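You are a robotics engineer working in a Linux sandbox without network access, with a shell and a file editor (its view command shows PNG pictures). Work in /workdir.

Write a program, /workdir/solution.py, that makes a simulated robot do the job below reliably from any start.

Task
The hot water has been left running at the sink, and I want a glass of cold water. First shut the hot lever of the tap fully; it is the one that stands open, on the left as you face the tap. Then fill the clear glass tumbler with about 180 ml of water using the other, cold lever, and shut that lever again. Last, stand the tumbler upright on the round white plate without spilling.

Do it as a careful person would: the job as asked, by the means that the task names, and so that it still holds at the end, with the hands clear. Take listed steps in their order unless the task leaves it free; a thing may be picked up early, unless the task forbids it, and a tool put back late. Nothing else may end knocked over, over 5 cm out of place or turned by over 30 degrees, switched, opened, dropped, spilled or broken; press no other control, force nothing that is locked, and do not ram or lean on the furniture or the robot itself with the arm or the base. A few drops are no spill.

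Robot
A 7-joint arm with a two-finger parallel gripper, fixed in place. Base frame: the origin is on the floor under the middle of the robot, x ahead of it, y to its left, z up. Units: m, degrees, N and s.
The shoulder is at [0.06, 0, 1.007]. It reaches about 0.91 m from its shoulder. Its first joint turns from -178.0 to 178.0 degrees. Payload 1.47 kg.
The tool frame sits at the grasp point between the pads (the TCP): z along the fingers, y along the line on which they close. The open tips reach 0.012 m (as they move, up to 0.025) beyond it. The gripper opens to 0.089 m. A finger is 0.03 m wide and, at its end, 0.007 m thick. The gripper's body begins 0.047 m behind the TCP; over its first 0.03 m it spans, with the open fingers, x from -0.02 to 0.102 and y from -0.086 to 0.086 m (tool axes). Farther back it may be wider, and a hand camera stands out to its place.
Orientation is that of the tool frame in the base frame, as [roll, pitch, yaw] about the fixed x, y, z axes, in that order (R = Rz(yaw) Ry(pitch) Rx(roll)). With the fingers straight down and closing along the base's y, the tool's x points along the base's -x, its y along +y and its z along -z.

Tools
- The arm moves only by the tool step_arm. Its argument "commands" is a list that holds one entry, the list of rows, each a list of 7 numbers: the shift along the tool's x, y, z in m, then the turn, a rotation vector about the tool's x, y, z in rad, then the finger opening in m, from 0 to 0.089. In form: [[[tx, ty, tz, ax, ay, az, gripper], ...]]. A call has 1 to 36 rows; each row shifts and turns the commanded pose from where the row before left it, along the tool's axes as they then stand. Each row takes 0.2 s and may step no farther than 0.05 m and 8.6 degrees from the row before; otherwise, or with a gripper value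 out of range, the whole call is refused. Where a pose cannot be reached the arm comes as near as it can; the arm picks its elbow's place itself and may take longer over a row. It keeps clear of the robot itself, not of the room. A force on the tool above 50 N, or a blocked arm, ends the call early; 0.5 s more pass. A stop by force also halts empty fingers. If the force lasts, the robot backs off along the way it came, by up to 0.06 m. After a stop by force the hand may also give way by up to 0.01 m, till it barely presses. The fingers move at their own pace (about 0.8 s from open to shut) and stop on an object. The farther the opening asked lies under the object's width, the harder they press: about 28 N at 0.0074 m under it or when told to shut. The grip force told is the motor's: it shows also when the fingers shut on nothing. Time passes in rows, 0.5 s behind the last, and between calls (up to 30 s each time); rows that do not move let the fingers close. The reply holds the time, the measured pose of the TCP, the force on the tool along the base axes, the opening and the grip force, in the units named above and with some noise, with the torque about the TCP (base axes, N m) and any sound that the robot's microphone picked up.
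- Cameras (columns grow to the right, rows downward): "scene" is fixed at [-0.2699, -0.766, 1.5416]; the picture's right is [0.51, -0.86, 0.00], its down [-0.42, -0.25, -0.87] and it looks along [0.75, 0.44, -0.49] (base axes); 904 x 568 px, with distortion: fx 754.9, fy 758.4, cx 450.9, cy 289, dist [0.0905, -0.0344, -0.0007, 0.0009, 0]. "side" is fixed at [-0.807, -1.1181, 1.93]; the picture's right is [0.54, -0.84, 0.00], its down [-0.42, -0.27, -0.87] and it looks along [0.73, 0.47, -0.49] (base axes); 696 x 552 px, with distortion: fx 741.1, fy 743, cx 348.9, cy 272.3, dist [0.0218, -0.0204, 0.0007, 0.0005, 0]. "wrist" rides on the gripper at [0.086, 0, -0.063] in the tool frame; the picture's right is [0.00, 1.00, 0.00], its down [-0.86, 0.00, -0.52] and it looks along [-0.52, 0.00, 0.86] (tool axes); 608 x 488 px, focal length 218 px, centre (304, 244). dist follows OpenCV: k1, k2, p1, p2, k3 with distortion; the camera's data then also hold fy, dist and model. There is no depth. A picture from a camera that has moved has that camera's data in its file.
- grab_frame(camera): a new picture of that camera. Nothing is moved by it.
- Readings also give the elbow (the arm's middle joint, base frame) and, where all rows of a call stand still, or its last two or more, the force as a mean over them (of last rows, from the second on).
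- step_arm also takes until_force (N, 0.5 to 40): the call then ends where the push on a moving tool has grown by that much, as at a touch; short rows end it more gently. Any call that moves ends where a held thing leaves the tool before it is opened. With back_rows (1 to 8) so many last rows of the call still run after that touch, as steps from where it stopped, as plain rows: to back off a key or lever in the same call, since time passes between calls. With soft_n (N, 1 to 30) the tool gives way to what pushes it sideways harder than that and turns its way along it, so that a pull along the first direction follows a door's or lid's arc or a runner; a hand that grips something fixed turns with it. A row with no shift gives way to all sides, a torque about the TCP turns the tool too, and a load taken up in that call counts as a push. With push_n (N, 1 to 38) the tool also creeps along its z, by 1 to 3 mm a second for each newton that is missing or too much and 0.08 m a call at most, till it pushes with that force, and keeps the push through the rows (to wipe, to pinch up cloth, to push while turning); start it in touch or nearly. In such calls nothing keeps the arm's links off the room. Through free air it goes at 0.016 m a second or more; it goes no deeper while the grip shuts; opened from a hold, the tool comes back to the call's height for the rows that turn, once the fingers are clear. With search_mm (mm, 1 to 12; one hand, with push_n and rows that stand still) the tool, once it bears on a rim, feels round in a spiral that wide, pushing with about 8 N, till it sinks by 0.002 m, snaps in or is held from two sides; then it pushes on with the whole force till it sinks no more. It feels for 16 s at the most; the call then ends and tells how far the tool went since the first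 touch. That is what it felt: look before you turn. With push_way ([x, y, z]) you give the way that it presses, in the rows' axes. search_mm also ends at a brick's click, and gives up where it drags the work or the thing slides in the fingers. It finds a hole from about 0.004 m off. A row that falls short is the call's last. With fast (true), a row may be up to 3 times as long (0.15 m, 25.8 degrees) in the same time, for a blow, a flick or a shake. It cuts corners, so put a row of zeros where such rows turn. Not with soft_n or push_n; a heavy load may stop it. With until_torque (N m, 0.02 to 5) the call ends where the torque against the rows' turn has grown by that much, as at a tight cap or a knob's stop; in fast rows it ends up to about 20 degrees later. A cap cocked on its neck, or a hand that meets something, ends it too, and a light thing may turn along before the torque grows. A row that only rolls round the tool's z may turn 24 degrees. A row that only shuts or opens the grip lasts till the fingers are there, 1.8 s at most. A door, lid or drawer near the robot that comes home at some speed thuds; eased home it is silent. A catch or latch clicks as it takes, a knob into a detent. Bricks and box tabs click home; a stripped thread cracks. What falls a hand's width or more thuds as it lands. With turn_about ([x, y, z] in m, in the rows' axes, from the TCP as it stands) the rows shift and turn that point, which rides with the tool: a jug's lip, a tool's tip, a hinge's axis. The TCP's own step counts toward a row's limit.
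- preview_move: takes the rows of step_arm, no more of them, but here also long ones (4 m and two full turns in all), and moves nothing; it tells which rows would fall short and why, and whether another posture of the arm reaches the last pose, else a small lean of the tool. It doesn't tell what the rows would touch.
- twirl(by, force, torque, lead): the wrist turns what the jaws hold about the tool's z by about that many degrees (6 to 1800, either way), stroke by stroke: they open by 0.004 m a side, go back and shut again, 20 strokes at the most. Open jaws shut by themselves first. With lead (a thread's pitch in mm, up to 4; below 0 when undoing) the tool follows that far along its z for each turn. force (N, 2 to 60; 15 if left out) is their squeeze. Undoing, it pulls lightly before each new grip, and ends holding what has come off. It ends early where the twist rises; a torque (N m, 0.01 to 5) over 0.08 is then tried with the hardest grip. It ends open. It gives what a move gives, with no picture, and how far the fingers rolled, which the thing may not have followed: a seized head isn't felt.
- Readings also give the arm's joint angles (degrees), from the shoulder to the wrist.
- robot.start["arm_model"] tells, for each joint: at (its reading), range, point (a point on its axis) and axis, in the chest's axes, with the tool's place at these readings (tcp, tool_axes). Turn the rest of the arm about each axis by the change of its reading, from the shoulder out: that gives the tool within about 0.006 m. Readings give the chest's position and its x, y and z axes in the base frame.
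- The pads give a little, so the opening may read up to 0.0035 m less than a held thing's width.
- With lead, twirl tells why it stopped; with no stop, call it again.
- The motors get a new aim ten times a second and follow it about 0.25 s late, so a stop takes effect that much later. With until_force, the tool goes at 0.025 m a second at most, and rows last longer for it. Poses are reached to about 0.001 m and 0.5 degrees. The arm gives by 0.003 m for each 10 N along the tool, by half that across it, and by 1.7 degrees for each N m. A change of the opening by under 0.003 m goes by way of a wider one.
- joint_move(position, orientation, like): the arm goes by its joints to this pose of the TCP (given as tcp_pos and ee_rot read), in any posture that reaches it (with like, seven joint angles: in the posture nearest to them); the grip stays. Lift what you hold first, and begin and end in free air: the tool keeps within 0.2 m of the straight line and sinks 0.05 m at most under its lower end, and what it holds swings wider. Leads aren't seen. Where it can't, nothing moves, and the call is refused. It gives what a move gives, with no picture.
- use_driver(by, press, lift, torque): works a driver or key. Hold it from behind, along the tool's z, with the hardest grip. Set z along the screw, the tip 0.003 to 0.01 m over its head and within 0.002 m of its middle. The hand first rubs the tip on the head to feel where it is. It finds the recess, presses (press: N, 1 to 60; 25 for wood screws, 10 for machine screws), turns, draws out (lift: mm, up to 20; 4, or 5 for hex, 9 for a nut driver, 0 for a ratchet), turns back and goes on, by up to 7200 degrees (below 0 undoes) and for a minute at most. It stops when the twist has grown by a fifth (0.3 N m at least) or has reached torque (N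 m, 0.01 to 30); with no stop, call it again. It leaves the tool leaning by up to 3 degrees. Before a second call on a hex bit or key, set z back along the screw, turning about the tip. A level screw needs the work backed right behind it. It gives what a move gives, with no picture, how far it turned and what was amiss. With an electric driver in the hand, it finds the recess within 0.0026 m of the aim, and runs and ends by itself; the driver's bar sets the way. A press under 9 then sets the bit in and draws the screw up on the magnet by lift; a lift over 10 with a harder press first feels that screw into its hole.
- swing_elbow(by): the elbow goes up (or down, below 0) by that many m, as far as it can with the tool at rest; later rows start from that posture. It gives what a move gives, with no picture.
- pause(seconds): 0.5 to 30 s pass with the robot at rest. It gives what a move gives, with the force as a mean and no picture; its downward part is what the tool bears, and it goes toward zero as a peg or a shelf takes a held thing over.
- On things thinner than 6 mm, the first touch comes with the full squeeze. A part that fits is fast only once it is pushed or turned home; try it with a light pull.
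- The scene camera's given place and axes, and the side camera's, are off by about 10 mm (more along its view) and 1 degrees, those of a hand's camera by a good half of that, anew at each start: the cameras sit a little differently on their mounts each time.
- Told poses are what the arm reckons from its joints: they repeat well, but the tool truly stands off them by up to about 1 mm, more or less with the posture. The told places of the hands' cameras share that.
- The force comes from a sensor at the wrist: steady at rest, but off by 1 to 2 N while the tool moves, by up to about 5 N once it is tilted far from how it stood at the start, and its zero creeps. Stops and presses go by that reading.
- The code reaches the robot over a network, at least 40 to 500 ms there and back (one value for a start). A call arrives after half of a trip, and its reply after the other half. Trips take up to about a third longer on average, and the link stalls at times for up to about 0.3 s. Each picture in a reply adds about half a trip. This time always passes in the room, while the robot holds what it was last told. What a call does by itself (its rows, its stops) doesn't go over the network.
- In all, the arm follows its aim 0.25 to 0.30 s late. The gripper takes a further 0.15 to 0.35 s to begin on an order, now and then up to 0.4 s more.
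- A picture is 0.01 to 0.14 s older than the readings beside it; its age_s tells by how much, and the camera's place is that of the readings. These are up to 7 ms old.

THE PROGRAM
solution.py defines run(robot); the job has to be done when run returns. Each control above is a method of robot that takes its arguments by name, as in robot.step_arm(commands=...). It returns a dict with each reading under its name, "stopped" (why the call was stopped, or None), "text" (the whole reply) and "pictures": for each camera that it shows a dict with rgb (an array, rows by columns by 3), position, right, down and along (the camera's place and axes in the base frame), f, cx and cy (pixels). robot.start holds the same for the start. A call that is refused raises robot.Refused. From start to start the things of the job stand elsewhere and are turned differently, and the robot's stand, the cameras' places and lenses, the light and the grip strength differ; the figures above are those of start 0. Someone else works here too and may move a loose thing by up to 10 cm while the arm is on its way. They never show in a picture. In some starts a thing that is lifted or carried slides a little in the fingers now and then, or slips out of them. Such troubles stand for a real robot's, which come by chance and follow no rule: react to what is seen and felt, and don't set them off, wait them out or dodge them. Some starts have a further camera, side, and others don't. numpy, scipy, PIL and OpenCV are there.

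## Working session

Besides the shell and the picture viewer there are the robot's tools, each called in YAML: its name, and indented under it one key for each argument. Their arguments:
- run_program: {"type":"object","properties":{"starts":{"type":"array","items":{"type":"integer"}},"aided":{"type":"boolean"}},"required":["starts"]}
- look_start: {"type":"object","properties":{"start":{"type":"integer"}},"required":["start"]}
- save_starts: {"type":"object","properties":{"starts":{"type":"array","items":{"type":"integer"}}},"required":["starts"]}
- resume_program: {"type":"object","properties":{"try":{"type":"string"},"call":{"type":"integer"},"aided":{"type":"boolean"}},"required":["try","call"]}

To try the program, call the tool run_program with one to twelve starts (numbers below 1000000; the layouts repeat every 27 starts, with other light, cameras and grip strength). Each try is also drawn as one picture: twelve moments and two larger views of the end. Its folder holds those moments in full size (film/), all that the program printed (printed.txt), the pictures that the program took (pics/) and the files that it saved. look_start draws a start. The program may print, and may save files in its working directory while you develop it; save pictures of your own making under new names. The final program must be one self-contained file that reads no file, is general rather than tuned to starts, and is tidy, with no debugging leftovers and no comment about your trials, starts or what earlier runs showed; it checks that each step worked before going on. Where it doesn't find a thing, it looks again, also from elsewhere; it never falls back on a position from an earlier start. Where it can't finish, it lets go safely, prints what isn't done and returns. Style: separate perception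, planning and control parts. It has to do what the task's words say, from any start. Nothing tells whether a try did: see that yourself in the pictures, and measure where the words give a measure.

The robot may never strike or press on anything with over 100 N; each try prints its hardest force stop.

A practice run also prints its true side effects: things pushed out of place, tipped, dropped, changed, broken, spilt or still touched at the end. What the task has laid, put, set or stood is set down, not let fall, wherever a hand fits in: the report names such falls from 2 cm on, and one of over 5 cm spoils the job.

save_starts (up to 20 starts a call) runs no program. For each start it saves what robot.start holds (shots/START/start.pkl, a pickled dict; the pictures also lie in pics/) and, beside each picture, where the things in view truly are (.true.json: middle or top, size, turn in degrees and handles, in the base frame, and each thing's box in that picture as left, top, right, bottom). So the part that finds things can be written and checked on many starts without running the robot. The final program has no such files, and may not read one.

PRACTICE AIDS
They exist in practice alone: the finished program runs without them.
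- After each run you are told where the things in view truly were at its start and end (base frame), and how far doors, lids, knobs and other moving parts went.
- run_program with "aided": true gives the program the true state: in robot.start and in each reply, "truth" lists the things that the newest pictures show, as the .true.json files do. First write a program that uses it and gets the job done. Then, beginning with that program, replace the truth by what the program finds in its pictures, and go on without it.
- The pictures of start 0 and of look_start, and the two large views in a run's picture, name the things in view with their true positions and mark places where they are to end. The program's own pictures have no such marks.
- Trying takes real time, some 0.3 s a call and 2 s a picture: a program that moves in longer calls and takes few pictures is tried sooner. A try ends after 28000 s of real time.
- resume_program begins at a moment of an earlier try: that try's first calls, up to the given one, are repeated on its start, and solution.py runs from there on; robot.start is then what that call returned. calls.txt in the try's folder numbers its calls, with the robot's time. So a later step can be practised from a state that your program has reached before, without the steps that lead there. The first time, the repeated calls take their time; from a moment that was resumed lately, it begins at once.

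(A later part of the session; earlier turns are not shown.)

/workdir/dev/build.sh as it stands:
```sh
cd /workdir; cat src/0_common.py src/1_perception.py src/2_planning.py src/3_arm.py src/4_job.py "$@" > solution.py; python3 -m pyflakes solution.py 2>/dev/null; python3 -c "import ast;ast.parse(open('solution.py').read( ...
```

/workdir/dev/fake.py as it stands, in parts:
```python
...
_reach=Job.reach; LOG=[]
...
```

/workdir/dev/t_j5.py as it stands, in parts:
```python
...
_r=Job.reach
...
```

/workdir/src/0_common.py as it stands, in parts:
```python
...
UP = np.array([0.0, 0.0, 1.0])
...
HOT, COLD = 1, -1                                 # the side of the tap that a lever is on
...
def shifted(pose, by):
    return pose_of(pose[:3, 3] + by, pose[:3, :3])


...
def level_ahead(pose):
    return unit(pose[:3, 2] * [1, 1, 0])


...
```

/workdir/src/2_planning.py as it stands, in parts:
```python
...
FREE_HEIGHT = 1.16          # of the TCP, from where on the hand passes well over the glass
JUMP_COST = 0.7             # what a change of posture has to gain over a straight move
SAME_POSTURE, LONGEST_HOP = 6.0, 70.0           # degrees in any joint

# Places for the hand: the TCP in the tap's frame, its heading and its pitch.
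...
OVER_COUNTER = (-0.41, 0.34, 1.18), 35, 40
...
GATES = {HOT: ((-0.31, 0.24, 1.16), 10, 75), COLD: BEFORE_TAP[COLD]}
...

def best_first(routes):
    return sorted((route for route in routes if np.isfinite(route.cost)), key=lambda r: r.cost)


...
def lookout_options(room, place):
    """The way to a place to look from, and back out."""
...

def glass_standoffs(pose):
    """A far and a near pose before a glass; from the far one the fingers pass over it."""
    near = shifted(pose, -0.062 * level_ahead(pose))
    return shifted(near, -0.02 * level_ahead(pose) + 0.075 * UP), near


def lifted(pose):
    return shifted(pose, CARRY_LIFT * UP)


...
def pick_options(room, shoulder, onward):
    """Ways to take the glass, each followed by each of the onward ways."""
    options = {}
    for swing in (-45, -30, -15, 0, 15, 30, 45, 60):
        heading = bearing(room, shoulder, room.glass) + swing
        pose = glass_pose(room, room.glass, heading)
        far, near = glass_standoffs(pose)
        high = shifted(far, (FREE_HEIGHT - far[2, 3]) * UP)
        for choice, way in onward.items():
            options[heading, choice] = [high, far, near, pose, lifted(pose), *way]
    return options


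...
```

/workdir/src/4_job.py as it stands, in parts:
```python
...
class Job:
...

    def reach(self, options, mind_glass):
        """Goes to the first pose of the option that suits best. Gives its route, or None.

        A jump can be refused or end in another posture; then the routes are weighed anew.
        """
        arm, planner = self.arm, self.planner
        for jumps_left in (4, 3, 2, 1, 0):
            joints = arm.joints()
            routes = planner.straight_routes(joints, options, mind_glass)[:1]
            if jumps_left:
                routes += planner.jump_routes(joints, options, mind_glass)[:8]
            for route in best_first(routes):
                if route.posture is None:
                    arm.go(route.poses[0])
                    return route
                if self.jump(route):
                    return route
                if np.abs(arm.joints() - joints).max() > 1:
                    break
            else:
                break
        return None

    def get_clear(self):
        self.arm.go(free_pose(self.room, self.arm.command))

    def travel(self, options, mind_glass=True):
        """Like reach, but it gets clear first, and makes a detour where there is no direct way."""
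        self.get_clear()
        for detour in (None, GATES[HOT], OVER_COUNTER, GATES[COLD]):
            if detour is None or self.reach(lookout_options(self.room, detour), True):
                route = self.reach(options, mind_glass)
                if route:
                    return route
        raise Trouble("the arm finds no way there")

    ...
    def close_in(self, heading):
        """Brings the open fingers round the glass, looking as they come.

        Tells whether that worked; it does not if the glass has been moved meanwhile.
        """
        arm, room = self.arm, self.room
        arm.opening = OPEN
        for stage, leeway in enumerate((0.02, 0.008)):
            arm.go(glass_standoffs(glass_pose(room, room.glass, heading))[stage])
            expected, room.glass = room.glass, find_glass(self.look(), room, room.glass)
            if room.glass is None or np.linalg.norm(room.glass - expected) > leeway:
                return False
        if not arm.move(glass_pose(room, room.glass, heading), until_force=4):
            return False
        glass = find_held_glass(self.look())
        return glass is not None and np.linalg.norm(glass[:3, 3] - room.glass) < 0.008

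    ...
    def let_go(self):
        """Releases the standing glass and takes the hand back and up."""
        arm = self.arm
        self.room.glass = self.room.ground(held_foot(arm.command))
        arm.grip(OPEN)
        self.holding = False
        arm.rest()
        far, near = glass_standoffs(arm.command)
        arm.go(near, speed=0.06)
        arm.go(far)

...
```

```bash
cd /workdir/dev && export OMP_NUM_THREADS=1 OPENBLAS_NUM_THREADS=1 && (python3 fake.py 100 101 102 103 104 105 106 107 108 109 > /tmp/f1.txt 2>&1 &) ; python3 fake.py 110 111 112 113 114 115 116 117 118 119 > /tmp/f2.txt 2>&1; sleep 20; cat /tmp/f1.txt /tmp/f2.txt; cat t_coarse.py
```

```text
100 0.3 0.6 0.1 0.8 2.9 0.9 1.5 0.6 1.3 J2.6 J1.3 1.3 | t 301 calls 123 pics 35 cpu 11 vol 178 {'-jerk': (-0.147, 37), '-miss': (-0.0, 300), 'arm': (0.02, 163), 'fing': (0.036, 51), 'stand': (0.045, 3), 'elb': (0.089, 26), 'lim': (0.03, 249)}
101 0.4 0.7 0.1 0.5 J2.8 J1.1 1.0 0.7 1.4 1.8 0.6 0.7 | t 295 calls 120 pics 35 cpu 14 vol 178 {'-jerk': (-0.16, 30), '-miss': (-0.0, 295), 'arm': (0.02, 158), 'fing': (0.036, 49), 'stand': (0.039, 13), 'elb': (0.066, 220), 'lim': (0.273, 163)}
102 J1.2 0.7 0.3 0.5 2.4 J1.4 0.7 J1.7 J2.2 J1.7 J1.3 J1.6 | t 301 calls 128 pics 34 cpu 14 vol 178 {'arm': (0.02, 166), 'fing': (0.047, 232), 'stand': (0.028, 89), 'elb': (0.135, 52), 'lim': (0.278, 155), '-jerk': (-0.209, 37), '-miss': (-0.0, 300)}
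103 J1.1 0.5 0.2 J1.2 2.0 0.6 1.3 0.7 J2.1 2.3 0.5 0.6 | t 305 calls 124 pics 35 cpu 13 vol 178 {'arm': (0.02, 164), 'fing': (0.036, 50), 'stand': (0.023, 212), 'elb': (0.097, 73), 'lim': (0.283, 124), '-jerk': (-0.115, 94), '-miss': (-0.0, 305)}
104 0.4 0.7 0.1 0.5 J3.1 J1.2 0.9 0.7 1.4 1.5 0.6 0.6 | t 290 calls 118 pics 34 cpu 15 vol 178 {'-jerk': (-0.134, 31), '-miss': (-0.0, 289), 'arm': (0.02, 159), 'fing': (0.036, 50), 'stand': (0.041, 4), 'elb': (0.083, 223), 'lim': (0.194, 1)}
105 0.3 0.6 0.1 0.5 2.9 J1.2 0.6 J1.3 1.4 J1.6 J1.2 0.7 | t 300 calls 123 pics 34 cpu 13 vol 178 {'-jerk': (-0.262, 36), '-miss': (-0.0, 299), 'arm': (0.02, 165), 'fing': (0.055, 232), 'stand': (0.027, 31), 'elb': (0.183, 290), 'lim': (0.257, 38)}
106 0.3 0.6 0.1 0.4 2.6 0.6 0.7 0.7 1.4 0.9 0.6 0.7 | t 299 calls 118 pics 34 cpu 14 vol 178 {'-jerk': (-0.271, 38), '-miss': (-0.0, 299), 'arm': (0.02, 166), 'fing': (0.047, 232), 'stand': (0.045, 4), 'elb': (0.176, 76), 'lim': (0.25, 1)}
107 J1.2 0.7 0.1 0.3 J2.7 1.0 1.2 0.6 1.3 J2.3 0.5 0.6 | t 294 calls 124 pics 34 cpu 14 vol 178 {'arm': (0.02, 160), 'fing': (0.036, 50), 'stand': (0.05, 7), 'elb': (0.073, 73), 'lim': (0.261, 160), '-jerk': (-0.129, 17), '-miss': (-0.0, 294)}
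108 0.4 0.7 0.1 0.6 2.5 1.1 1.7 0.6 1.4 J2.7 J1.3 1.3 | t 302 calls 123 pics 35 cpu 12 vol 178 {'-jerk': (-0.155, 55), '-miss': (-0.0, 301), 'arm': (0.02, 164), 'fing': (0.036, 51), 'stand': (0.04, 4), 'elb': (0.113, 27), 'lim': (0.016, 67)}
109 0.4 0.6 0.2 0.5 2.4 0.5 0.7 1.3 1.9 J1.9 J1.4 0.9 | t 295 calls 119 pics 34 cpu 12 vol 178 {'-jerk': (-0.245, 38), '-miss': (-0.0, 295), 'arm': (0.02, 166), 'fing': (0.042, 75), 'stand': (0.04, 7), 'elb': (0.122, 255), 'lim': (0.042, 92)}
110 0.4 0.7 0.1 0.3 2.6 0.4 0.9 0.7 1.4 J12.9 0.7 0.7 | t 295 calls 120 pics 34 cpu 13 vol 178 {'-jerk': (-0.135, 205), '-miss': (-0.0, 295), 'arm': (0.02, 161), 'fing': (0.036, 51), 'stand': (-0.025, 206), 'elb': (0.111, 226), 'lim': (0.194, 201)}
111 0.4 0.7 0.1 0.4 J3.1 1.0 1.7 0.6 1.3 J2.1 J1.5 0.7 | t 297 calls 123 pics 34 cpu 14 vol 178 {'-jerk': (-0.125, 11), '-miss': (-0.0, 296), 'arm': (0.02, 161), 'fing': (0.036, 50), 'stand': (0.038, 208), 'elb': (0.079, 75), 'lim': (0.055, 74)}
112 0.3 0.6 0.1 0.3 J2.9 J1.3 0.7 0.6 1.5 1.2 4.1 J1.5 | t 300 calls 121 pics 34 cpu 13 vol 178 {'-jerk': (-0.203, 39), '-miss': (-0.0, 300), 'arm': (0.019, 39), 'fing': (0.047, 52), 'stand': (0.019, 240), 'elb': (-0.039, 245), 'lim': (0.143, 245)}
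113 0.3 J1.3 0.1 0.4 J3.3 0.4 1.1 0.6 1.5 NONE J1.1 0.7 J1.4 1.0 | t 306 calls 124 pics 35 cpu 15 vol 178 {'-jerk': (-0.233, 34), '-miss': (-0.0, 306), 'arm': (0.02, 163), 'fing': (0.049, 72), 'stand': (0.038, 12), 'elb': (0.139, 296), 'lim': (0.082, 73)}
114 0.3 0.5 0.2 J1.2 J2.6 J1.2 0.7 J1.3 1.4 J2.0 J1.4 0.7 | t 299 calls 126 pics 35 cpu 14 vol 178 {'-jerk': (-0.142, 36), '-miss': (-0.0, 299), 'arm': (0.02, 159), 'fing': (0.047, 225), 'stand': (0.03, 198), 'elb': (0.15, 75), 'lim': (0.134, 198)}
115 J1.5 1.4 0.1 0.2 2.8 0.3 0.6 J1.4 1.5 J1.5 0.9 0.8 | t 304 calls 124 pics 35 cpu 12 vol 178 {'arm': (0.019, 40), 'fing': (0.047, 53), 'stand': (0.026, 237), 'elb': (0.056, 14), 'lim': (0.069, 53), '-jerk': (-0.136, 38), '-miss': (-0.0, 303)}
116 J1.2 0.5 0.1 0.2 J2.7 1.0 1.4 0.7 1.4 J2.9 0.8 0.8 | t 302 calls 126 pics 35 cpu 13 vol 178 {'arm': (0.019, 40), 'fing': (0.042, 77), 'stand': (0.007, 204), 'elb': (0.072, 77), 'lim': (0.164, 204), '-jerk': (-0.147, 38), '-miss': (-0.0, 301)}
117 0.3 0.6 0.1 0.8 2.7 0.9 1.5 0.6 1.4 J2.6 J1.3 1.3 | t 301 calls 123 pics 35 cpu 12 vol 178 {'-jerk': (-0.12, 55), '-miss': (-0.0, 301), 'arm': (0.02, 163), 'fing': (0.036, 51), 'stand': (0.049, 184), 'elb': (0.092, 26), 'lim': (0.03, 249)}
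118 J1.6 0.8 0.3 J1.2 J3.6 J1.2 0.8 J1.4 J2.2 J1.5 J1.4 0.9 | t 293 calls 121 pics 34 cpu 12 vol 178 {'arm': (0.02, 160), 'fing': (0.036, 48), 'stand': (0.023, 2), 'elb': (0.143, 284), 'lim': (0.176, 83), '-jerk': (-0.115, 89), '-miss': (-0.0, 292)}
119 0.2 0.7 0.1 J1.1 2.9 1.0 1.7 0.6 1.3 J2.1 J1.5 0.7 | t 297 calls 122 pics 34 cpu 14 vol 178 {'-jerk': (-0.127, 15), '-miss': (-0.0, 297), 'arm': (0.014, 37), 'fing': (0.042, 75), 'stand': (0.037, 99), 'elb': (0.078, 74), 'lim': (0.056, 74)}
from lib import *
import time
for i in range(40):
    s=load(i); M=frame_from(truth(i)); t=time.time()
    V={k:View(p,toolof(s),s['gripper_width']) if k=='wrist' else View(p) for k,p in s['pictures'].items()}
    o=[]
    for ks in (('scene','wrist'),list(V)):
        F,sc=find_sink([V[k] for k in ks]); o+= [vec(np.linalg.inv(M)@F)[[0,1,5]].round(),round(float(sc),3)]
    print(i,*o,round(time.time()-t,1))
```

```bash
cd /workdir/dev && cat t_j5.py t_hot4.py
```

```text
from t_hot4 import *
import fake
_r=Job.reach
def reach(self,o,m):
    q=self.arm.joints(); r=_r(self,o,m); print(round(fake.R.t),q.round().astype(int),'->',r and (np.round(r.choice),round(r.cost,1),r.posture is not None),self.arm.joints().round().astype(int)); 
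    if r is None and not SEEN:
        SEEN.append(1) if fake.R.t>10 else None; K=self.kinematics; p=list(o.values())[0][0]; S=K.seeds(p); P,miss=K.inverse(np.tile(p,(len(S),1,1)),S,30); P=P[miss<.001]
        for b in P[:24:2]:
            u=np.linspace(0,1,17)[:,None]; tr=q+u*(b-q); pl=K.forward(tr)[0][:,:3,3]; C,rr=K.balls(tr)
            print('    ',b.round().astype(int),'stray %.2f sink %.2f graze %.2f room %.3f stand %.3f'%(np.linalg.norm(pl-pl[0]-u*(pl[-1]-pl[0]),axis=1).max(),min(pl[0,2],pl[-1,2])-pl[:,2].min(),distance_to_room(self.room,pl[1:],True).min(),(distance_to_room(self.room,C,True)-rr).min(),(distance_to_stand(C-K.shoulder)-rr).min()))
    return r
Job.reach=reach
_c=Job.check_hold
def ch(self): print('      hold',self.arm.joints().round().astype(int)); return _c(self)
Job.check_hold=ch
for i in sys.argv[1:]:
    SEEN=[]; fake.R=Fake(int(i)); run(fake.R)
from fake import *
import fake
np.set_printoptions(precision=1,suppress=True,linewidth=220)
def explain(R,q,poses):
    K=R.K; q=np.array([q],float); tr=[q[0]]; a=K.forward(q)[0][0]
    for b in poses:
        n=int(np.ceil(max(gap(a,b)[0]/.025,gap(a,b)[1]/5))) or 1
        for t in blend(a,b,np.arange(1,n+1)/n): q=K.inverse(t[None],q,4)[0]; tr.append(q[0])
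        a=b
    tr=np.array(tr); C,r=K.balls(tr); d=(distance_to_room(R.room,C,True)-r).min(0); s=(distance_to_stand(C-K.shoulder)-r).min(0)
    m=np.minimum(tr-K.limits[:,0],K.limits[:,1]-tr).min(0)
    return 'room '+' '.join('%d:%.0f'%(k,1e3*x) for k,x in enumerate(d) if x<.035)+' | stand '+' '.join('%d:%.0f'%(k,1e3*x) for k,x in enumerate(s) if x<.035)+' | lim j%d %.0f jerk %.0f j3 %.0f end %s'%(m.argmin()+1,m.min(),np.abs(np.diff(tr,axis=0)).max(),np.abs(tr[:,2]).max(),tr[-1].round().astype(int))
if __name__=='__main__':
  for i in map(int,sys.argv[1:]):
    R=Fake(i); P=Planner(R.K,R.room); g=place_pose(R.room,GATES[COLD]); b=np.degrees(np.arctan2(g[1,3],g[0,3]-.06))
    q=R.K.inverse(g[None],np.array([[b,-40,0,125,0,60,0.]]),40)[0][0]
    print(i,'shoulder',R.room.local(R.K.shoulder).round(2).tolist(),'q',q.round())
    for side,a,e in ((HOT,60,-12),(COLD,0,22),(COLD,20,-12)):
        o=lever_options(R.room,side,a,e); S=P.straight_routes(q,o,True); J=P.jump_routes(q,o,True); print('  ',side,a,len(S),len(J))
        seen=[]
        for r in S[:1]+J:
            if r.posture is not None:
                if any(np.abs(r.posture-s).max()<25 for s in seen) or len(seen)>1: continue
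                seen.append(r.posture)
            print('     ',r.choice,'%.1f'%r.cost,None if r.posture is None else r.posture.round().astype(int),explain(R,q if r.posture is None else r.posture,r.poses))
```

```bash
cd /workdir/dev && export OMP_NUM_THREADS=1 OPENBLAS_NUM_THREADS=1 && sed 's/range(40)/range(100,120)/' t_coarse.py > /tmp/t_c2.py && cp /tmp/t_c2.py t_coarse2.py && python3 t_coarse2.py
```

```text
100 [ 5.  6. -0.] 1.482 [-4.  6. -0.] 1.666 2.8
101 [-11.  21.   0.] 1.4 [-5. 21.  0.] 1.253 2.8
102 [-7. -7.  0.] 1.598 [-7. 10.  0.] 1.686 2.6
103 [-16. -23.  -2.] 1.408 [-12. -19.  -2.] 1.495 2.5
104 [37.  1.  0.] 2.225 [-5.  1.  0.] 1.685 2.5
105 [  1. -45.  -2.] 1.664 [  1. -45.  -2.] 1.649 2.4
106 [25. 11.  2.] 2.053 [ 7. -1.  0.] 2.398 2.4
107 [-33.  -4.  -2.] 1.248 [-3. -0. -0.] 1.065 2.6
108 [-12. 329.  -0.] 1.001 [ 1. 11.  2.] 1.273 2.8
109 [-5.  5.  0.] 1.964 [-5.  5.  0.] 1.962 2.7
110 [-41.  -3.   0.] 1.946 [ 1. -3.  0.] 1.972 3.0
111 [ 6. 11.  2.] 1.96 [ 6. 11.  2.] 1.936 2.7
112 [-21.  47.   3.] 1.695 [-3. -1.  0.] 1.658 2.7
113 [-4.  4.  0.] 1.467 [-8. -1.  0.] 1.676 2.6
114 [ 4. 16. -0.] 1.367 [-1. 12. -0.] 1.345 2.7
115 [29. -1. -0.] 1.403 [ 4. -1. -0.] 1.73 2.6
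116 [-4.  8. -0.] 1.471 [-16. -13.  -2.] 1.281 2.6
117 [-4. -2. -0.] 1.403 [5. 6. 2.] 1.535 2.6
118 [-5. -7.  0.] 1.543 [-5. -7.  0.] 1.705 2.6
119 [ 6. -6.  0.] 1.607 [ 1. -1.  0.] 1.445 2.6
```

```bash
cd /workdir/dev && export OMP_NUM_THREADS=1 OPENBLAS_NUM_THREADS=1 && (python3 t_j5.py 110 > /tmp/a.txt 2>&1 &); python3 t_j5.py 112 > /tmp/b.txt 2>&1; sleep 3; cat /tmp/a.txt /tmp/b.txt
```

```text
8 [-38 -19   8  88   3 111 150] -> (array([-0., -8.]), np.float64(0.4), False) [ 20 -48  -1 127 -16  64  24]
11 [ 20 -48  -1 127 -16  64  24] -> (array([-0.,  0.]), np.float64(0.7), False) [ 27 -11 -13 101  -4  75   5]
23 [ 27 -11 -13 101  -4  75   5] -> (array([-0., -8.]), np.float64(0.1), False) [ 16 -35 -47 107 -10  61 -24]
26 [ 16 -35 -47 107 -10  61 -24] -> (array([-0., -8.]), np.float64(0.3), False) [ 24 -33 -54 102  -6  63 -32]
36 [ 22 -31 -53 102  -4  63 -34] -> (array([ 10,  42, -10]), np.float64(2.6), False) [ 26 -11 -12 101  -4  75   5]
61 [ 48 -13 -30 101  -8  75   8] -> (array([-0., -8.]), np.float64(0.4), False) [ 38 -44 -56 101 -23  67 -20]
67 [ 37 -44 -56 101 -22  66 -21] -> (array([10, 34,  0]), np.float64(0.9), False) [ 37 -44 -56 101 -22  66 -21]
89 [ 35 -42 -56 101 -20  66 -23] -> (array([-0.,  0.]), np.float64(0.7), False) [ 44 -12 -27 101  -7  75   7]
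99 [ 42 -12 -26 101  -7  75   7] -> (array([-11., -15.]), np.float64(1.4), False) [ 27 -25  33 130 -63  60 100]
      hold [ 16  -3  36 136 -91  56 129]
      hold [ 11 -12  29 144 -96  47 131]
      hold [   4  -16   20  147 -106   39  134]
      hold [  -2  -15   12  146 -118   33  138]
      hold [  -8  -10    4  141 -131   29  143]
      hold [  -9   -8    1  139 -134   27  145]
      hold [  -9   -8    1  139 -134   27  145]
      hold [  -9   -8    1  139 -134   27  145]
      hold [  -9   -8    1  139 -134   27  145]
      hold [  -9   -8    1  139 -134   27  145]
      hold [  -4  -14    5  145 -137   25  148]
      hold [   2  -18   10  147 -138   24  150]
      hold [   8  -18   15  147 -138   23  152]
      hold [  13  -14   20  143 -140   23  153]
      hold [  15  -12   22  141 -140   23  153]
213 [ -24  -52   35  136 -112  -28  136] -> (array([20, 34,  0]), np.float64(12.9), True) [ 32 -39 -55 101 -15  65 -26]
238 [ 28 -35 -55 102 -10  64 -29] -> (array([-0.,  0.]), np.float64(0.7), False) [ 33 -11 -18 101  -5  75   6]
The glass holds about 178 ml.
249 [ 32 -11 -17 101  -5  75   5] -> (array([-11., -30.]), np.float64(0.7), False) [ 14 -30  42 131 -57  54  96]
      hold [ -6  -5  58 136 -90  54 129]
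      hold [  -7   14   55  121 -104   58  124]
      hold [  -3   30   51  103 -112   56  114]
      hold [   1   41   48   89 -116   53  107]
Done.
8 [-31  -1  -2  80   0 101 146] -> (array([-0., -8.]), np.float64(0.3), False) [ 25 -47  11 124 -16  70  39]
11 [ 25 -47  11 124 -16  70  39] -> (array([-0.,  8.]), np.float64(0.6), False) [ 29 -13  -1 104  -5  75  19]
23 [ 29 -13  -1 104  -5  75  19] -> (array([ 0., -8.]), np.float64(0.1), False) [ 15 -47 -33 119 -19  62  -7]
25 [ 15 -47 -33 119 -19  62  -7] -> (array([-0., -8.]), np.float64(0.3), False) [ 18 -51 -35 118 -18  67 -15]
36 [ 17 -51 -35 118 -17  66 -15] -> (array([20, 34, 12]), np.float64(2.9), True) [106 -31 -55 101 -36  86  41]
62 [107 -32 -56 101 -37  86  42] -> (array([-0.,  0.]), np.float64(1.3), True) [ 15 -49 -34 118 -15  66 -17]
68 [ 13 -49 -34 118 -13  65 -18] -> (array([20, 34,  0]), np.float64(0.7), False) [ 13 -49 -34 118 -13  65 -18]
90 [ 10 -47 -33 118 -11  65 -20] -> (array([-0.,  8.]), np.float64(0.6), False) [ 19 -13   7 104  -3  75  17]
101 [ 20 -13   6 104  -3  75  17] -> (array([91., 30.]), np.float64(1.5), False) [  63  -22  -40  126   63   57 -100]
      hold [  74    2  -47  131   93   58 -128]
      hold [  69  -13  -48  142   92   45 -130]
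      hold [  61  -25  -48  149   90   35 -131]
      hold [  51  -31  -50  152   89   28 -131]
      hold [  45  -33  -53  151   91   24 -133]
      hold [  42  -30  -58  147   97   22 -137]
      hold [  43  -31  -59  147   96   21 -137]
      hold [  44  -31  -59  146   96   21 -137]
      hold [  44  -32  -60  146   96   20 -137]
      hold [  44  -32  -60  146   96   20 -137]
      hold [  47  -34  -54  151   90   23 -133]
      hold [  54  -32  -51  152   88   27 -131]
      hold [  64  -25  -50  148   89   34 -131]
      hold [  73  -13  -51  141   91   45 -130]
      hold [  78    3  -51  131   94   59 -128]
218 [ 68 -24 -44 127  61  55 -98] -> (array([30, 34, 12]), np.float64(1.2), False) [ -7 -40 -25 118   4  64 -32]
242 [  88   39 -157  114   52   88  -68] -> (array([0., 8.]), np.float64(4.1), False) [  98   63 -129   98   60  106  -27]
The glass holds about 178 ml.
254 [  98   63 -130   98   60  106  -27] -> (array([106.,  30.]), np.float64(1.5), True) [  96   14  -95  108   79  101 -112]
      hold [  85   26  -71  120   93   93 -129]
      hold [  81   31  -70  113  105   83 -120]
      hold [  75   40  -66  103  117   71 -111]
      hold [  72   46  -65   95  123   62 -104]
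Done.
```

```bash
cd /workdir && python3 - <<'E'
import re
p='src/2_planning.py'; s=open(p).read()
s=s.replace('''JUMP_COST = 0.7             # what a change of posture has to gain over a straight move
''','''JUMP_COST = 0.7             # what a change of posture has to gain over a straight move
FAIR_COST = 5.0             # a dearer route is taken only where no detour helps
''')
s=s.replace('''def glass_standoffs(pose):
    """A far and a near pose before a glass; from the far one the fingers pass over it."""
    near = shifted(pose, -0.062 * level_ahead(pose))
    return shifted(near, -0.02 * level_ahead(pose) + 0.075 * UP), near
''','''def glass_standoffs(pose):
    """A high, a far and a near pose before a glass; from the far one the fingers pass over it."""
    near = shifted(pose, -0.062 * level_ahead(pose))
    far = shifted(near, -0.02 * level_ahead(pose) + 0.075 * UP)
    return shifted(far, (FREE_HEIGHT - far[2, 3]) * UP), far, near
''')
s=s.replace('''        far, near = glass_standoffs(pose)
        high = shifted(far, (FREE_HEIGHT - far[2, 3]) * UP)
        for choice, way in onward.items():
            options[heading, choice] = [high, far, near, pose, lifted(pose), *way]
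''','''        for choice, way in onward.items():
            options[heading, choice] = [*glass_standoffs(pose), pose, lifted(pose), *way]
''')
open(p,'w').write(s)
p='src/4_job.py'; s=open(p).read()
s=s.replace('''    def reach(self, options, mind_glass):
        """Goes to''','''    def reach(self, options, mind_glass, dearest):
        """Goes to''')
s=s.replace("            for route in best_first(routes):\n","            for route in best_first(routes, dearest):\n")
s=s.replace('''        """Like reach, but it gets clear first, and makes a detour where there is no direct way."""
        self.get_clear()
        for detour in (None, GATES[HOT], OVER_COUNTER, GATES[COLD]):
            if detour is None or self.reach(lookout_options(self.room, detour), True):
                route = self.reach(options, mind_glass)
''','''        """Like reach, but it gets clear first, and makes a detour where there is no fair way."""
        self.get_clear()
        detours = (None, GATES[HOT], OVER_COUNTER, GATES[COLD])
        for dearest, detour in product((FAIR_COST, np.inf), detours):
            if detour is None or self.reach(lookout_options(self.room, detour), True, dearest):
                route = self.reach(options, mind_glass, dearest)
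''')
s=s.replace("for stage, leeway in enumerate((0.02, 0.008)):","for stage, leeway in ((1, 0.02), (2, 0.008)):")
s=s.replace("        far, near = glass_standoffs(arm.command)\n","        _, far, near = glass_standoffs(arm.command)\n")
open(p,'w').write(s)
p='src/2_planning.py'; s=open(p).read()
s=s.replace('''def best_first(routes):
    return sorted((route for route in routes if np.isfinite(route.cost)), key=lambda r: r.cost)
''','''def best_first(routes, dearest=np.inf):
    return sorted((route for route in routes if route.cost < dearest), key=lambda r: r.cost)
''')
open(p,'w').write(s)
p='dev/fake.py'; s=open(p).read()
s=s.replace("def reach(self,o,m):\n    r=_reach(self,o,m)","def reach(self,o,m,d):\n    r=_reach(self,o,m,d)")
open(p,'w').write(s)
p='dev/t_j5.py'; s=open(p).read()
s=s.replace("def reach(self,o,m):","def reach(self,o,m,d):").replace("_r(self,o,m)","_r(self,o,m,d)")
open(p,'w').write(s)
E
cd dev && export OMP_NUM_THREADS=1 OPENBLAS_NUM_THREADS=1 && (python3 fake.py 100 101 102 103 104 105 106 107 108 109 2 5 22 > /tmp/f1.txt 2>&1 &) ; python3 fake.py 110 111 112 113 114 115 116 117 118 119 0 29 32 > /tmp/f2.txt 2>&1; sleep 10; cat /tmp/f1.txt /tmp/f2.txt | sed "s/'-miss': ([^)]*),\?//; s/calls.*vol/vol/"
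```

```text
100 0.3 0.6 0.1 0.8 2.9 0.9 1.5 0.6 1.3 2.4 1.1 1.0 | t 303 vol 178 {'-jerk': (-0.147, 37),  'arm': (0.02, 163), 'fing': (0.036, 51), 'stand': (0.045, 3), 'elb': (0.089, 26), 'lim': (0.033, 212)}
101 0.4 0.7 0.1 0.5 J2.8 J1.1 1.0 0.7 1.4 1.8 0.6 0.8 | t 295 vol 178 {'-jerk': (-0.16, 30),  'arm': (0.02, 158), 'fing': (0.036, 49), 'stand': (0.039, 13), 'elb': (0.066, 220), 'lim': (0.273, 163)}
102 J1.2 0.7 0.3 0.5 2.4 J1.4 0.7 J1.7 J2.2 J1.7 J1.3 J1.7 | t 301 vol 178 {'arm': (0.02, 166), 'fing': (0.047, 232), 'stand': (0.028, 89), 'elb': (0.135, 52), 'lim': (0.278, 155), '-jerk': (-0.209, 37), }
103 J1.1 0.5 0.2 J1.2 2.0 0.6 1.3 0.7 J2.1 2.3 0.5 0.7 | t 305 vol 178 {'arm': (0.02, 164), 'fing': (0.036, 50), 'stand': (0.023, 212), 'elb': (0.097, 73), 'lim': (0.283, 124), '-jerk': (-0.115, 94), }
104 0.4 0.7 0.1 0.5 J3.1 J1.2 0.9 0.7 1.4 1.5 0.6 0.7 | t 290 vol 178 {'-jerk': (-0.134, 31),  'arm': (0.02, 159), 'fing': (0.036, 50), 'stand': (0.041, 4), 'elb': (0.083, 223), 'lim': (0.194, 1)}
105 0.3 0.6 0.1 0.5 2.9 J1.2 0.6 J1.3 1.4 J1.6 J1.2 0.8 | t 300 vol 178 {'-jerk': (-0.262, 36),  'arm': (0.02, 165), 'fing': (0.055, 232), 'stand': (0.027, 31), 'elb': (0.183, 290), 'lim': (0.257, 38)}
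106 0.3 0.6 0.1 0.4 2.6 0.6 0.7 0.7 1.4 0.9 0.6 0.7 | t 299 vol 178 {'-jerk': (-0.271, 38),  'arm': (0.02, 166), 'fing': (0.047, 232), 'stand': (0.045, 4), 'elb': (0.176, 76), 'lim': (0.25, 1)}
107 J1.2 0.7 0.1 0.3 J2.7 1.0 1.2 0.6 1.3 J2.3 0.5 0.6 | t 294 vol 178 {'arm': (0.02, 160), 'fing': (0.036, 50), 'stand': (0.05, 7), 'elb': (0.073, 73), 'lim': (0.261, 160), '-jerk': (-0.129, 17), }
108 0.4 0.7 0.1 0.6 2.5 1.1 1.7 0.6 1.4 J2.5 J1.3 1.4 | t 302 vol 178 {'-jerk': (-0.155, 55),  'arm': (0.02, 164), 'fing': (0.036, 51), 'stand': (0.04, 4), 'elb': (0.113, 27), 'lim': (0.016, 67)}
109 0.4 0.6 0.2 0.5 2.4 0.5 0.7 1.3 1.9 J1.9 J1.4 0.9 | t 295 vol 178 {'-jerk': (-0.245, 38),  'arm': (0.02, 166), 'fing': (0.042, 75), 'stand': (0.04, 7), 'elb': (0.122, 255), 'lim': (0.042, 92)}
2 0.3 0.7 0.1 0.4 J2.8 J1.1 1.0 0.7 1.4 1.8 0.6 0.7 | t 290 vol 178 {'-jerk': (-0.132, 95),  'arm': (0.02, 158), 'fing': (0.036, 50), 'stand': (0.036, 14), 'elb': (0.066, 220), 'lim': (0.274, 164)}
5 0.3 0.7 0.1 0.5 J3.3 0.4 1.1 0.6 1.5 1.3 0.6 1.1 | t 304 vol 178 {'-jerk': (-0.233, 35),  'arm': (0.02, 164), 'fing': (0.047, 230), 'stand': (0.038, 243), 'elb': (0.14, 295), 'lim': (0.082, 74)}
22 J1.2 0.5 0.3 0.5 2.7 0.8 1.4 0.6 1.3 2.3 1.1 1.0 | t 302 vol 178 {'arm': (0.02, 162), 'fing': (0.036, 50), 'stand': (0.066, 130), 'elb': (0.134, 228), 'lim': (0.039, 211), '-jerk': (-0.127, 36), }
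110 0.4 0.7 0.1 0.3 2.6 0.4 0.9 0.7 1.4 1.9 0.6 0.7 | t 292 vol 178 {'-jerk': (-0.133, 98),  'arm': (0.02, 161), 'fing': (0.036, 51), 'stand': (0.04, 4), 'elb': (0.059, 221), 'lim': (0.254, 1)}
111 0.4 0.7 0.1 0.4 J3.1 1.0 1.7 0.6 1.3 J2.1 J1.5 0.8 | t 297 vol 178 {'-jerk': (-0.125, 11),  'arm': (0.02, 161), 'fing': (0.036, 50), 'stand': (0.038, 208), 'elb': (0.079, 75), 'lim': (0.055, 74)}
112 0.3 0.6 0.1 0.3 J2.9 J1.3 0.7 0.6 1.5 1.2 4.1 J1.6 | t 300 vol 178 {'-jerk': (-0.203, 39),  'arm': (0.019, 39), 'fing': (0.047, 52), 'stand': (0.019, 240), 'elb': (-0.039, 245), 'lim': (0.143, 245)}
113 0.3 J1.3 0.1 0.4 J3.3 0.4 1.1 0.6 1.5 1.3 0.6 1.1 | t 303 vol 178 {'-jerk': (-0.233, 34),  'arm': (0.02, 163), 'fing': (0.047, 230), 'stand': (0.038, 243), 'elb': (0.14, 294), 'lim': (0.082, 73)}
114 0.3 0.5 0.2 J1.2 J2.6 J1.2 0.7 J1.3 1.4 J2.0 J1.4 0.9 | t 299 vol 178 {'-jerk': (-0.142, 36),  'arm': (0.02, 159), 'fing': (0.047, 225), 'stand': (0.03, 198), 'elb': (0.15, 75), 'lim': (0.134, 198)}
115 J1.5 1.4 0.1 0.2 2.8 0.3 0.6 J1.4 1.5 J1.5 0.9 0.8 | t 304 vol 178 {'arm': (0.019, 40), 'fing': (0.047, 53), 'stand': (0.026, 237), 'elb': (0.056, 14), 'lim': (0.069, 53), '-jerk': (-0.136, 38), }
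116 J1.2 0.5 0.1 0.2 J2.7 1.0 1.4 0.7 1.4 J2.9 0.8 0.8 | t 302 vol 178 {'arm': (0.019, 40), 'fing': (0.042, 77), 'stand': (0.007, 204), 'elb': (0.072, 77), 'lim': (0.164, 204), '-jerk': (-0.147, 38), }
117 0.3 0.6 0.1 0.8 2.7 0.9 1.5 0.6 1.4 2.4 1.1 1.0 | t 303 vol 178 {'-jerk': (-0.12, 55),  'arm': (0.02, 163), 'fing': (0.036, 51), 'stand': (0.059, 4), 'elb': (0.092, 26), 'lim': (0.031, 212)}
118 J1.6 0.8 0.3 J1.2 J3.6 J1.2 0.8 J1.4 J2.2 J1.5 J1.4 0.9 | t 293 vol 178 {'arm': (0.02, 160), 'fing': (0.036, 48), 'stand': (0.023, 2), 'elb': (0.143, 284), 'lim': (0.176, 83), '-jerk': (-0.115, 89), }
119 0.2 0.7 0.1 J1.1 2.9 1.0 1.7 0.6 1.3 J2.1 J1.5 0.8 | t 297 vol 178 {'-jerk': (-0.127, 15),  'arm': (0.014, 37), 'fing': (0.042, 75), 'stand': (0.037, 99), 'elb': (0.078, 74), 'lim': (0.056, 74)}
0 0.3 0.6 0.1 0.9 J2.9 1.0 1.4 0.7 1.5 J2.9 0.8 0.9 | t 299 vol 178 {'-jerk': (-0.147, 35),  'arm': (0.019, 37), 'fing': (0.042, 74), 'stand': (0.006, 201), 'elb': (0.072, 74), 'lim': (0.164, 201)}
29 0.3 0.7 0.1 0.4 J2.8 J1.1 1.0 0.7 1.4 1.8 0.6 0.7 | t 290 vol 178 {'-jerk': (-0.133, 95),  'arm': (0.02, 158), 'fing': (0.036, 50), 'stand': (0.037, 14), 'elb': (0.066, 220), 'lim': (0.274, 165)}
32 0.2 0.6 0.1 0.3 J3.3 0.4 1.1 0.6 1.5 1.3 0.6 1.1 | t 302 vol 178 {'-jerk': (-0.233, 34),  'arm': (0.02, 162), 'fing': (0.047, 229), 'stand': (0.038, 242), 'elb': (0.14, 294), 'lim': (0.081, 72)}
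```

```bash
cd /workdir && sh dev/build.sh dev/wrap.py && wc -l solution.py && cp -r src dev/src_ctx6
```

```text
1563 solution.py
```

run_program:
  starts: [2,107]
  aided: true

```text
start 2: the program ran to its end; ended at 336 s after 180 calls; force stops 0; side effects: none; picture: runs/013_start2/film.png
truly, at the start (base frame, m): hot tap middle [0.819, -0.077, 0.977], turned to 60.0 degrees (shut 0.0, open 85.0); tumbler middle [0.49, 0.29, 0.96], turned 0.0 degrees; plate top [0.731, 0.367, 0.92], turned 90.0 degrees
truly, at the end (base frame, m): hot tap middle [0.837, -0.077, 0.987], turned to 0.0 degrees (shut 0.0, open 85.0); tumbler middle [0.733, 0.367, 0.966], turned 24.0 degrees; plate top [0.731, 0.367, 0.92], turned 90.0 degrees; side plate middle [0.731, 0.367, 0.924], turned 90.0 degrees; table lamp middle [0.545, 0.655, 1.049], turned 0.0 degrees; lamp switch middle [0.545, 0.622, 0.945], slid to -0.0 (shut 0.0, open 0.003); left sink stopper middle [0.831, 0.07, 0.93], turned -90.0 degrees
truly, parts that move: hot tap turns from 0 (shut) to 85 (open) degrees: 60 at the start, 0 to 60 on the way, 0 at the end; twin lever tap spout turns from 0 (shut) to 60 (open) degrees: 0 at the start, 0 to 0 on the way, -0 at the end; cold tap turns from 0 (shut) to 85 (open) degrees: 0 at the start, 0 to 24.1 on the way, -0 at the end; lamp switch slides from 0 (shut) to 3 (open) mm: -0 at the start, -0 to -0 on the way, -0 at the end
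3 [ 53  -1   0 136 -93  58 131] [('hot ', 0.0, None), ('tumb', [0.491, 0.289, 0.96], 0)]
31_check_hold 274.6 [ 53  -2   0 136 -92  58 129] [('hot ', 0.0, None), ('tumb', [0.492, 0.29, 0.971], 0)]
    check_hold (0.002, 0.0784, 0.6)
    find_plate [0.7316 0.3669 0.914 ]
    stopped 277.8 stopped in row 7: the force on the tool changed by as much as was asked; the commanded pose now lies on the row's line, as far along as the tool got [0.0, 0.9, 0.2] [ 50   4  -2 129 -96  53 128]
32_check_hold 278.9 [ 50   4  -2 129 -96  53 128] [('hot ', 0.0, None), ('tumb', [0.539, 0.304, 0.96], 0)]
    check_hold (0.0143, 0.0788, 0.7)
    find_plate [0.7316 0.3671 0.914 ]
    stopped 280.6 stopped in row 4: the force on the tool changed by as much as was asked; the commanded pose now lies on the row's line, as far along as the tool got [0.4, 1.9, 1.3] [ 50   4  -2 129 -96  53 128]
    lower -0.0017
    reach ((np.float64(-12.576986015395526), -30), 0.42, False)
33_close_in 296.3 [ 53  -6   8 130 -81  66 119] [('hot ', 0.0, None), ('tumb', [0.539, 0.304, 0.96], 0)]
    find_glass [0.5391 0.3042 0.914 ]
34_close_in 299.0 [ 51   3   7 132 -88  63 130] [('hot ', 0.0, None), ('tumb', [0.539, 0.304, 0.96], 0)]
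    find_glass [0.5391 0.3038 0.914 ]
35_close_in 303.6 [ 46   7   3 127 -94  57 129] [('hot ', 0.0, None), ('tumb', [0.539, 0.304, 0.96], 0)]
36_check_hold 307.7 [ 46   6   3 126 -93  56 127] [('hot ', 0.0, None), ('tumb', [0.539, 0.304, 0.972], 0)]
    check_hold (0.0009, 0.0766, 1.0)
    find_plate [0.7319 0.3669 0.914 ]
37_check_hold 313.7 [ 45  16  -4 110 -96  45 121] [('hot ', 0.0, None), ('tumb', [0.628, 0.332, 0.992], 0)]
    check_hold (0.0011, 0.0766, 0.8)
    find_plate [0.7327 0.3676 0.914 ]
38_check_hold 319.5 [ 39  30  -5  90 -96  33 114] [('hot ', 0.0, None), ('tumb', [0.718, 0.362, 0.992], 0)]
    check_hold (0.0009, 0.0766, 0.8)
    find_plate None
39_check_hold 322.3 [ 38  33  -5  86 -96  32 113] [('hot ', 0.0, None), ('tumb', [0.733, 0.367, 0.992], 0)]
    check_hold (0.0011, 0.0766, 1.3)
    find_plate None
    stopped 326.7 stopped in row 18: the force on the tool changed by as much as was asked; the commanded pose now lies on the row's line, as far along as the tool got [0.1, 0.3, -1.9] [ 38  35  -5  87 -99  32 117]
    lower -0.0011
40_see_it_stand 333.9 [ 43  17  -3 102 -93  38 111] [('hot ', 0.0, None), ('tumb', [0.733, 0.367, 0.966], 0)]
    find_plate [0.7315 0.3671 0.914 ]
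    find_glass [0.7332 0.367  0.92  ]
Done.
cpu 35.524318821 time 335.8

start 107: the program ran to its end; ended at 347 s after 173 calls; force stops 0; side effects: none; picture: runs/013_start107/film.png
truly, at the start (base frame, m): hot tap middle [0.56, -0.598, 0.977], turned to 60.0 degrees (shut 0.0, open 85.0); tumbler middle [0.587, -0.106, 0.96], turned -45.0 degrees; plate top [0.791, -0.204, 0.92], turned 9.0 degrees
truly, at the end (base frame, m): hot tap middle [0.573, -0.611, 0.987], turned to 0.0 degrees (shut 0.0, open 85.0); tumbler middle [0.792, -0.205, 0.966], turned -31.0 degrees; plate top [0.791, -0.204, 0.92], turned 9.0 degrees; side plate middle [0.791, -0.204, 0.924], turned 9.0 degrees; table lamp middle [0.884, 0.113, 1.049], turned -45.0 degrees; lamp switch middle [0.861, 0.09, 0.945], slid to -0.0 (shut 0.0, open 0.003); left sink stopper middle [0.675, -0.5, 0.93], turned -135.0 degrees
truly, parts that move: hot tap turns from 0 (shut) to 85 (open) degrees: 60 at the start, 0 to 60 on the way, 0 at the end; twin lever tap spout turns from 0 (shut) to 60 (open) degrees: 0 at the start, 0 to 0 on the way, -0 at the end; cold tap turns from 0 (shut) to 85 (open) degrees: 0 at the start, 0 to 24.1 on the way, 0 at the end; lamp switch slides from 0 (shut) to 3 (open) mm: -0 at the start, -0 to -0 on the way, -0 at the end
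-89  39 117] [('hot ', 0.0, None), ('tumb', [0.587, -0.106, 0.96], 0)]
    find_plate [ 0.7916 -0.2045  0.914 ]
    find_glass [ 0.587  -0.1065  0.914 ]
    reach ((20, 34, 0), 2.1, False)
    stopped 271.1 stopped in row 9: the force on the tool changed by as much as was asked; the commanded pose now lies on the row's line, as far along as the tool got [2.4, -1.4, 0.1] [ 84 -79 -90  50 -54  47 -25]
    stopped 272.7 stopped in row 5: the force on the tool changed by as much as was asked; the commanded pose now lies on the row's line, as far along as the tool got [-2.3, 4.8, 0.8] [ 85 -79 -90  49 -54  48 -26]
    press_home (array([ 0.0021, -0.0714,  1.0306]), 0.0129)
    reach ((-0.02, 8), 0.65, False)
31_read_lever 289.8 [ 10 -22 -28 129 -80  43  89] [('hot ', 0.0, None), ('tumb', [0.587, -0.106, 0.96], 0)]
    find_lever 0.5
The glass holds about 177 ml.
    reach ((np.float64(-11.444226275188988), -30), 0.66, False)
32_close_in 303.3 [ 18 -11   2 135 -80  68 120] [('hot ', 0.0, None), ('tumb', [0.587, -0.106, 0.96], 0)]
    find_glass [ 0.587  -0.1062  0.914 ]
33_close_in 306.3 [ 16  -2   0 137 -87  64 131] [('hot ', 0.0, None), ('tumb', [0.587, -0.106, 0.96], 0)]
    find_glass [ 0.5871 -0.1066  0.914 ]
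34_close_in 311.4 [ 11   2  -5 133 -94  57 131] [('hot ', 0.0, None), ('tumb', [0.587, -0.106, 0.96], 0)]
35_check_hold 316.0 [ 11   0  -5 132 -93  57 129] [('hot ', 0.0, None), ('tumb', [0.587, -0.107, 0.972], 0)]
    check_hold (0.0009, 0.0788, 0.5)
    find_plate [ 0.7912 -0.2046  0.914 ]
36_check_hold 322.2 [  6  11  -8 117 -98  46 124] [('hot ', 0.0, None), ('tumb', [0.671, -0.147, 0.991], 1)]
    check_hold (0.0008, 0.0788, 0.8)
    find_plate [ 0.7918 -0.2048  0.914 ]
37_check_hold 328.2 [  3  25 -13  98 -96  33 118] [('hot ', 0.0, None), ('tumb', [0.756, -0.188, 0.992], 0)]
    check_hold (0.0009, 0.0788, 0.4)
    find_plate None
38_check_hold 332.1 [  0  32 -13  88 -94  29 115] [('hot ', 0.0, None), ('tumb', [0.792, -0.204, 0.992], 0)]
    check_hold (0.0007, 0.0788, 0.6)
    find_plate None
    stopped 336.8 stopped in row 18: the force on the tool changed by as much as was asked; the commanded pose now lies on the row's line, as far along as the tool got [0.6, 0.3, -2.8] [  0  34 -14  88 -98  29 120]
    lower -0.0005
39_see_it_stand 344.4 [  6  16 -12 103 -92  36 113] [('hot ', 0.0, None), ('tumb', [0.792, -0.205, 0.966], 0)]
    find_plate [ 0.7912 -0.2041  0.914 ]
    find_glass [ 0.792  -0.2049  0.92  ]
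Done.
cpu 33.841195693 time 346.6
```

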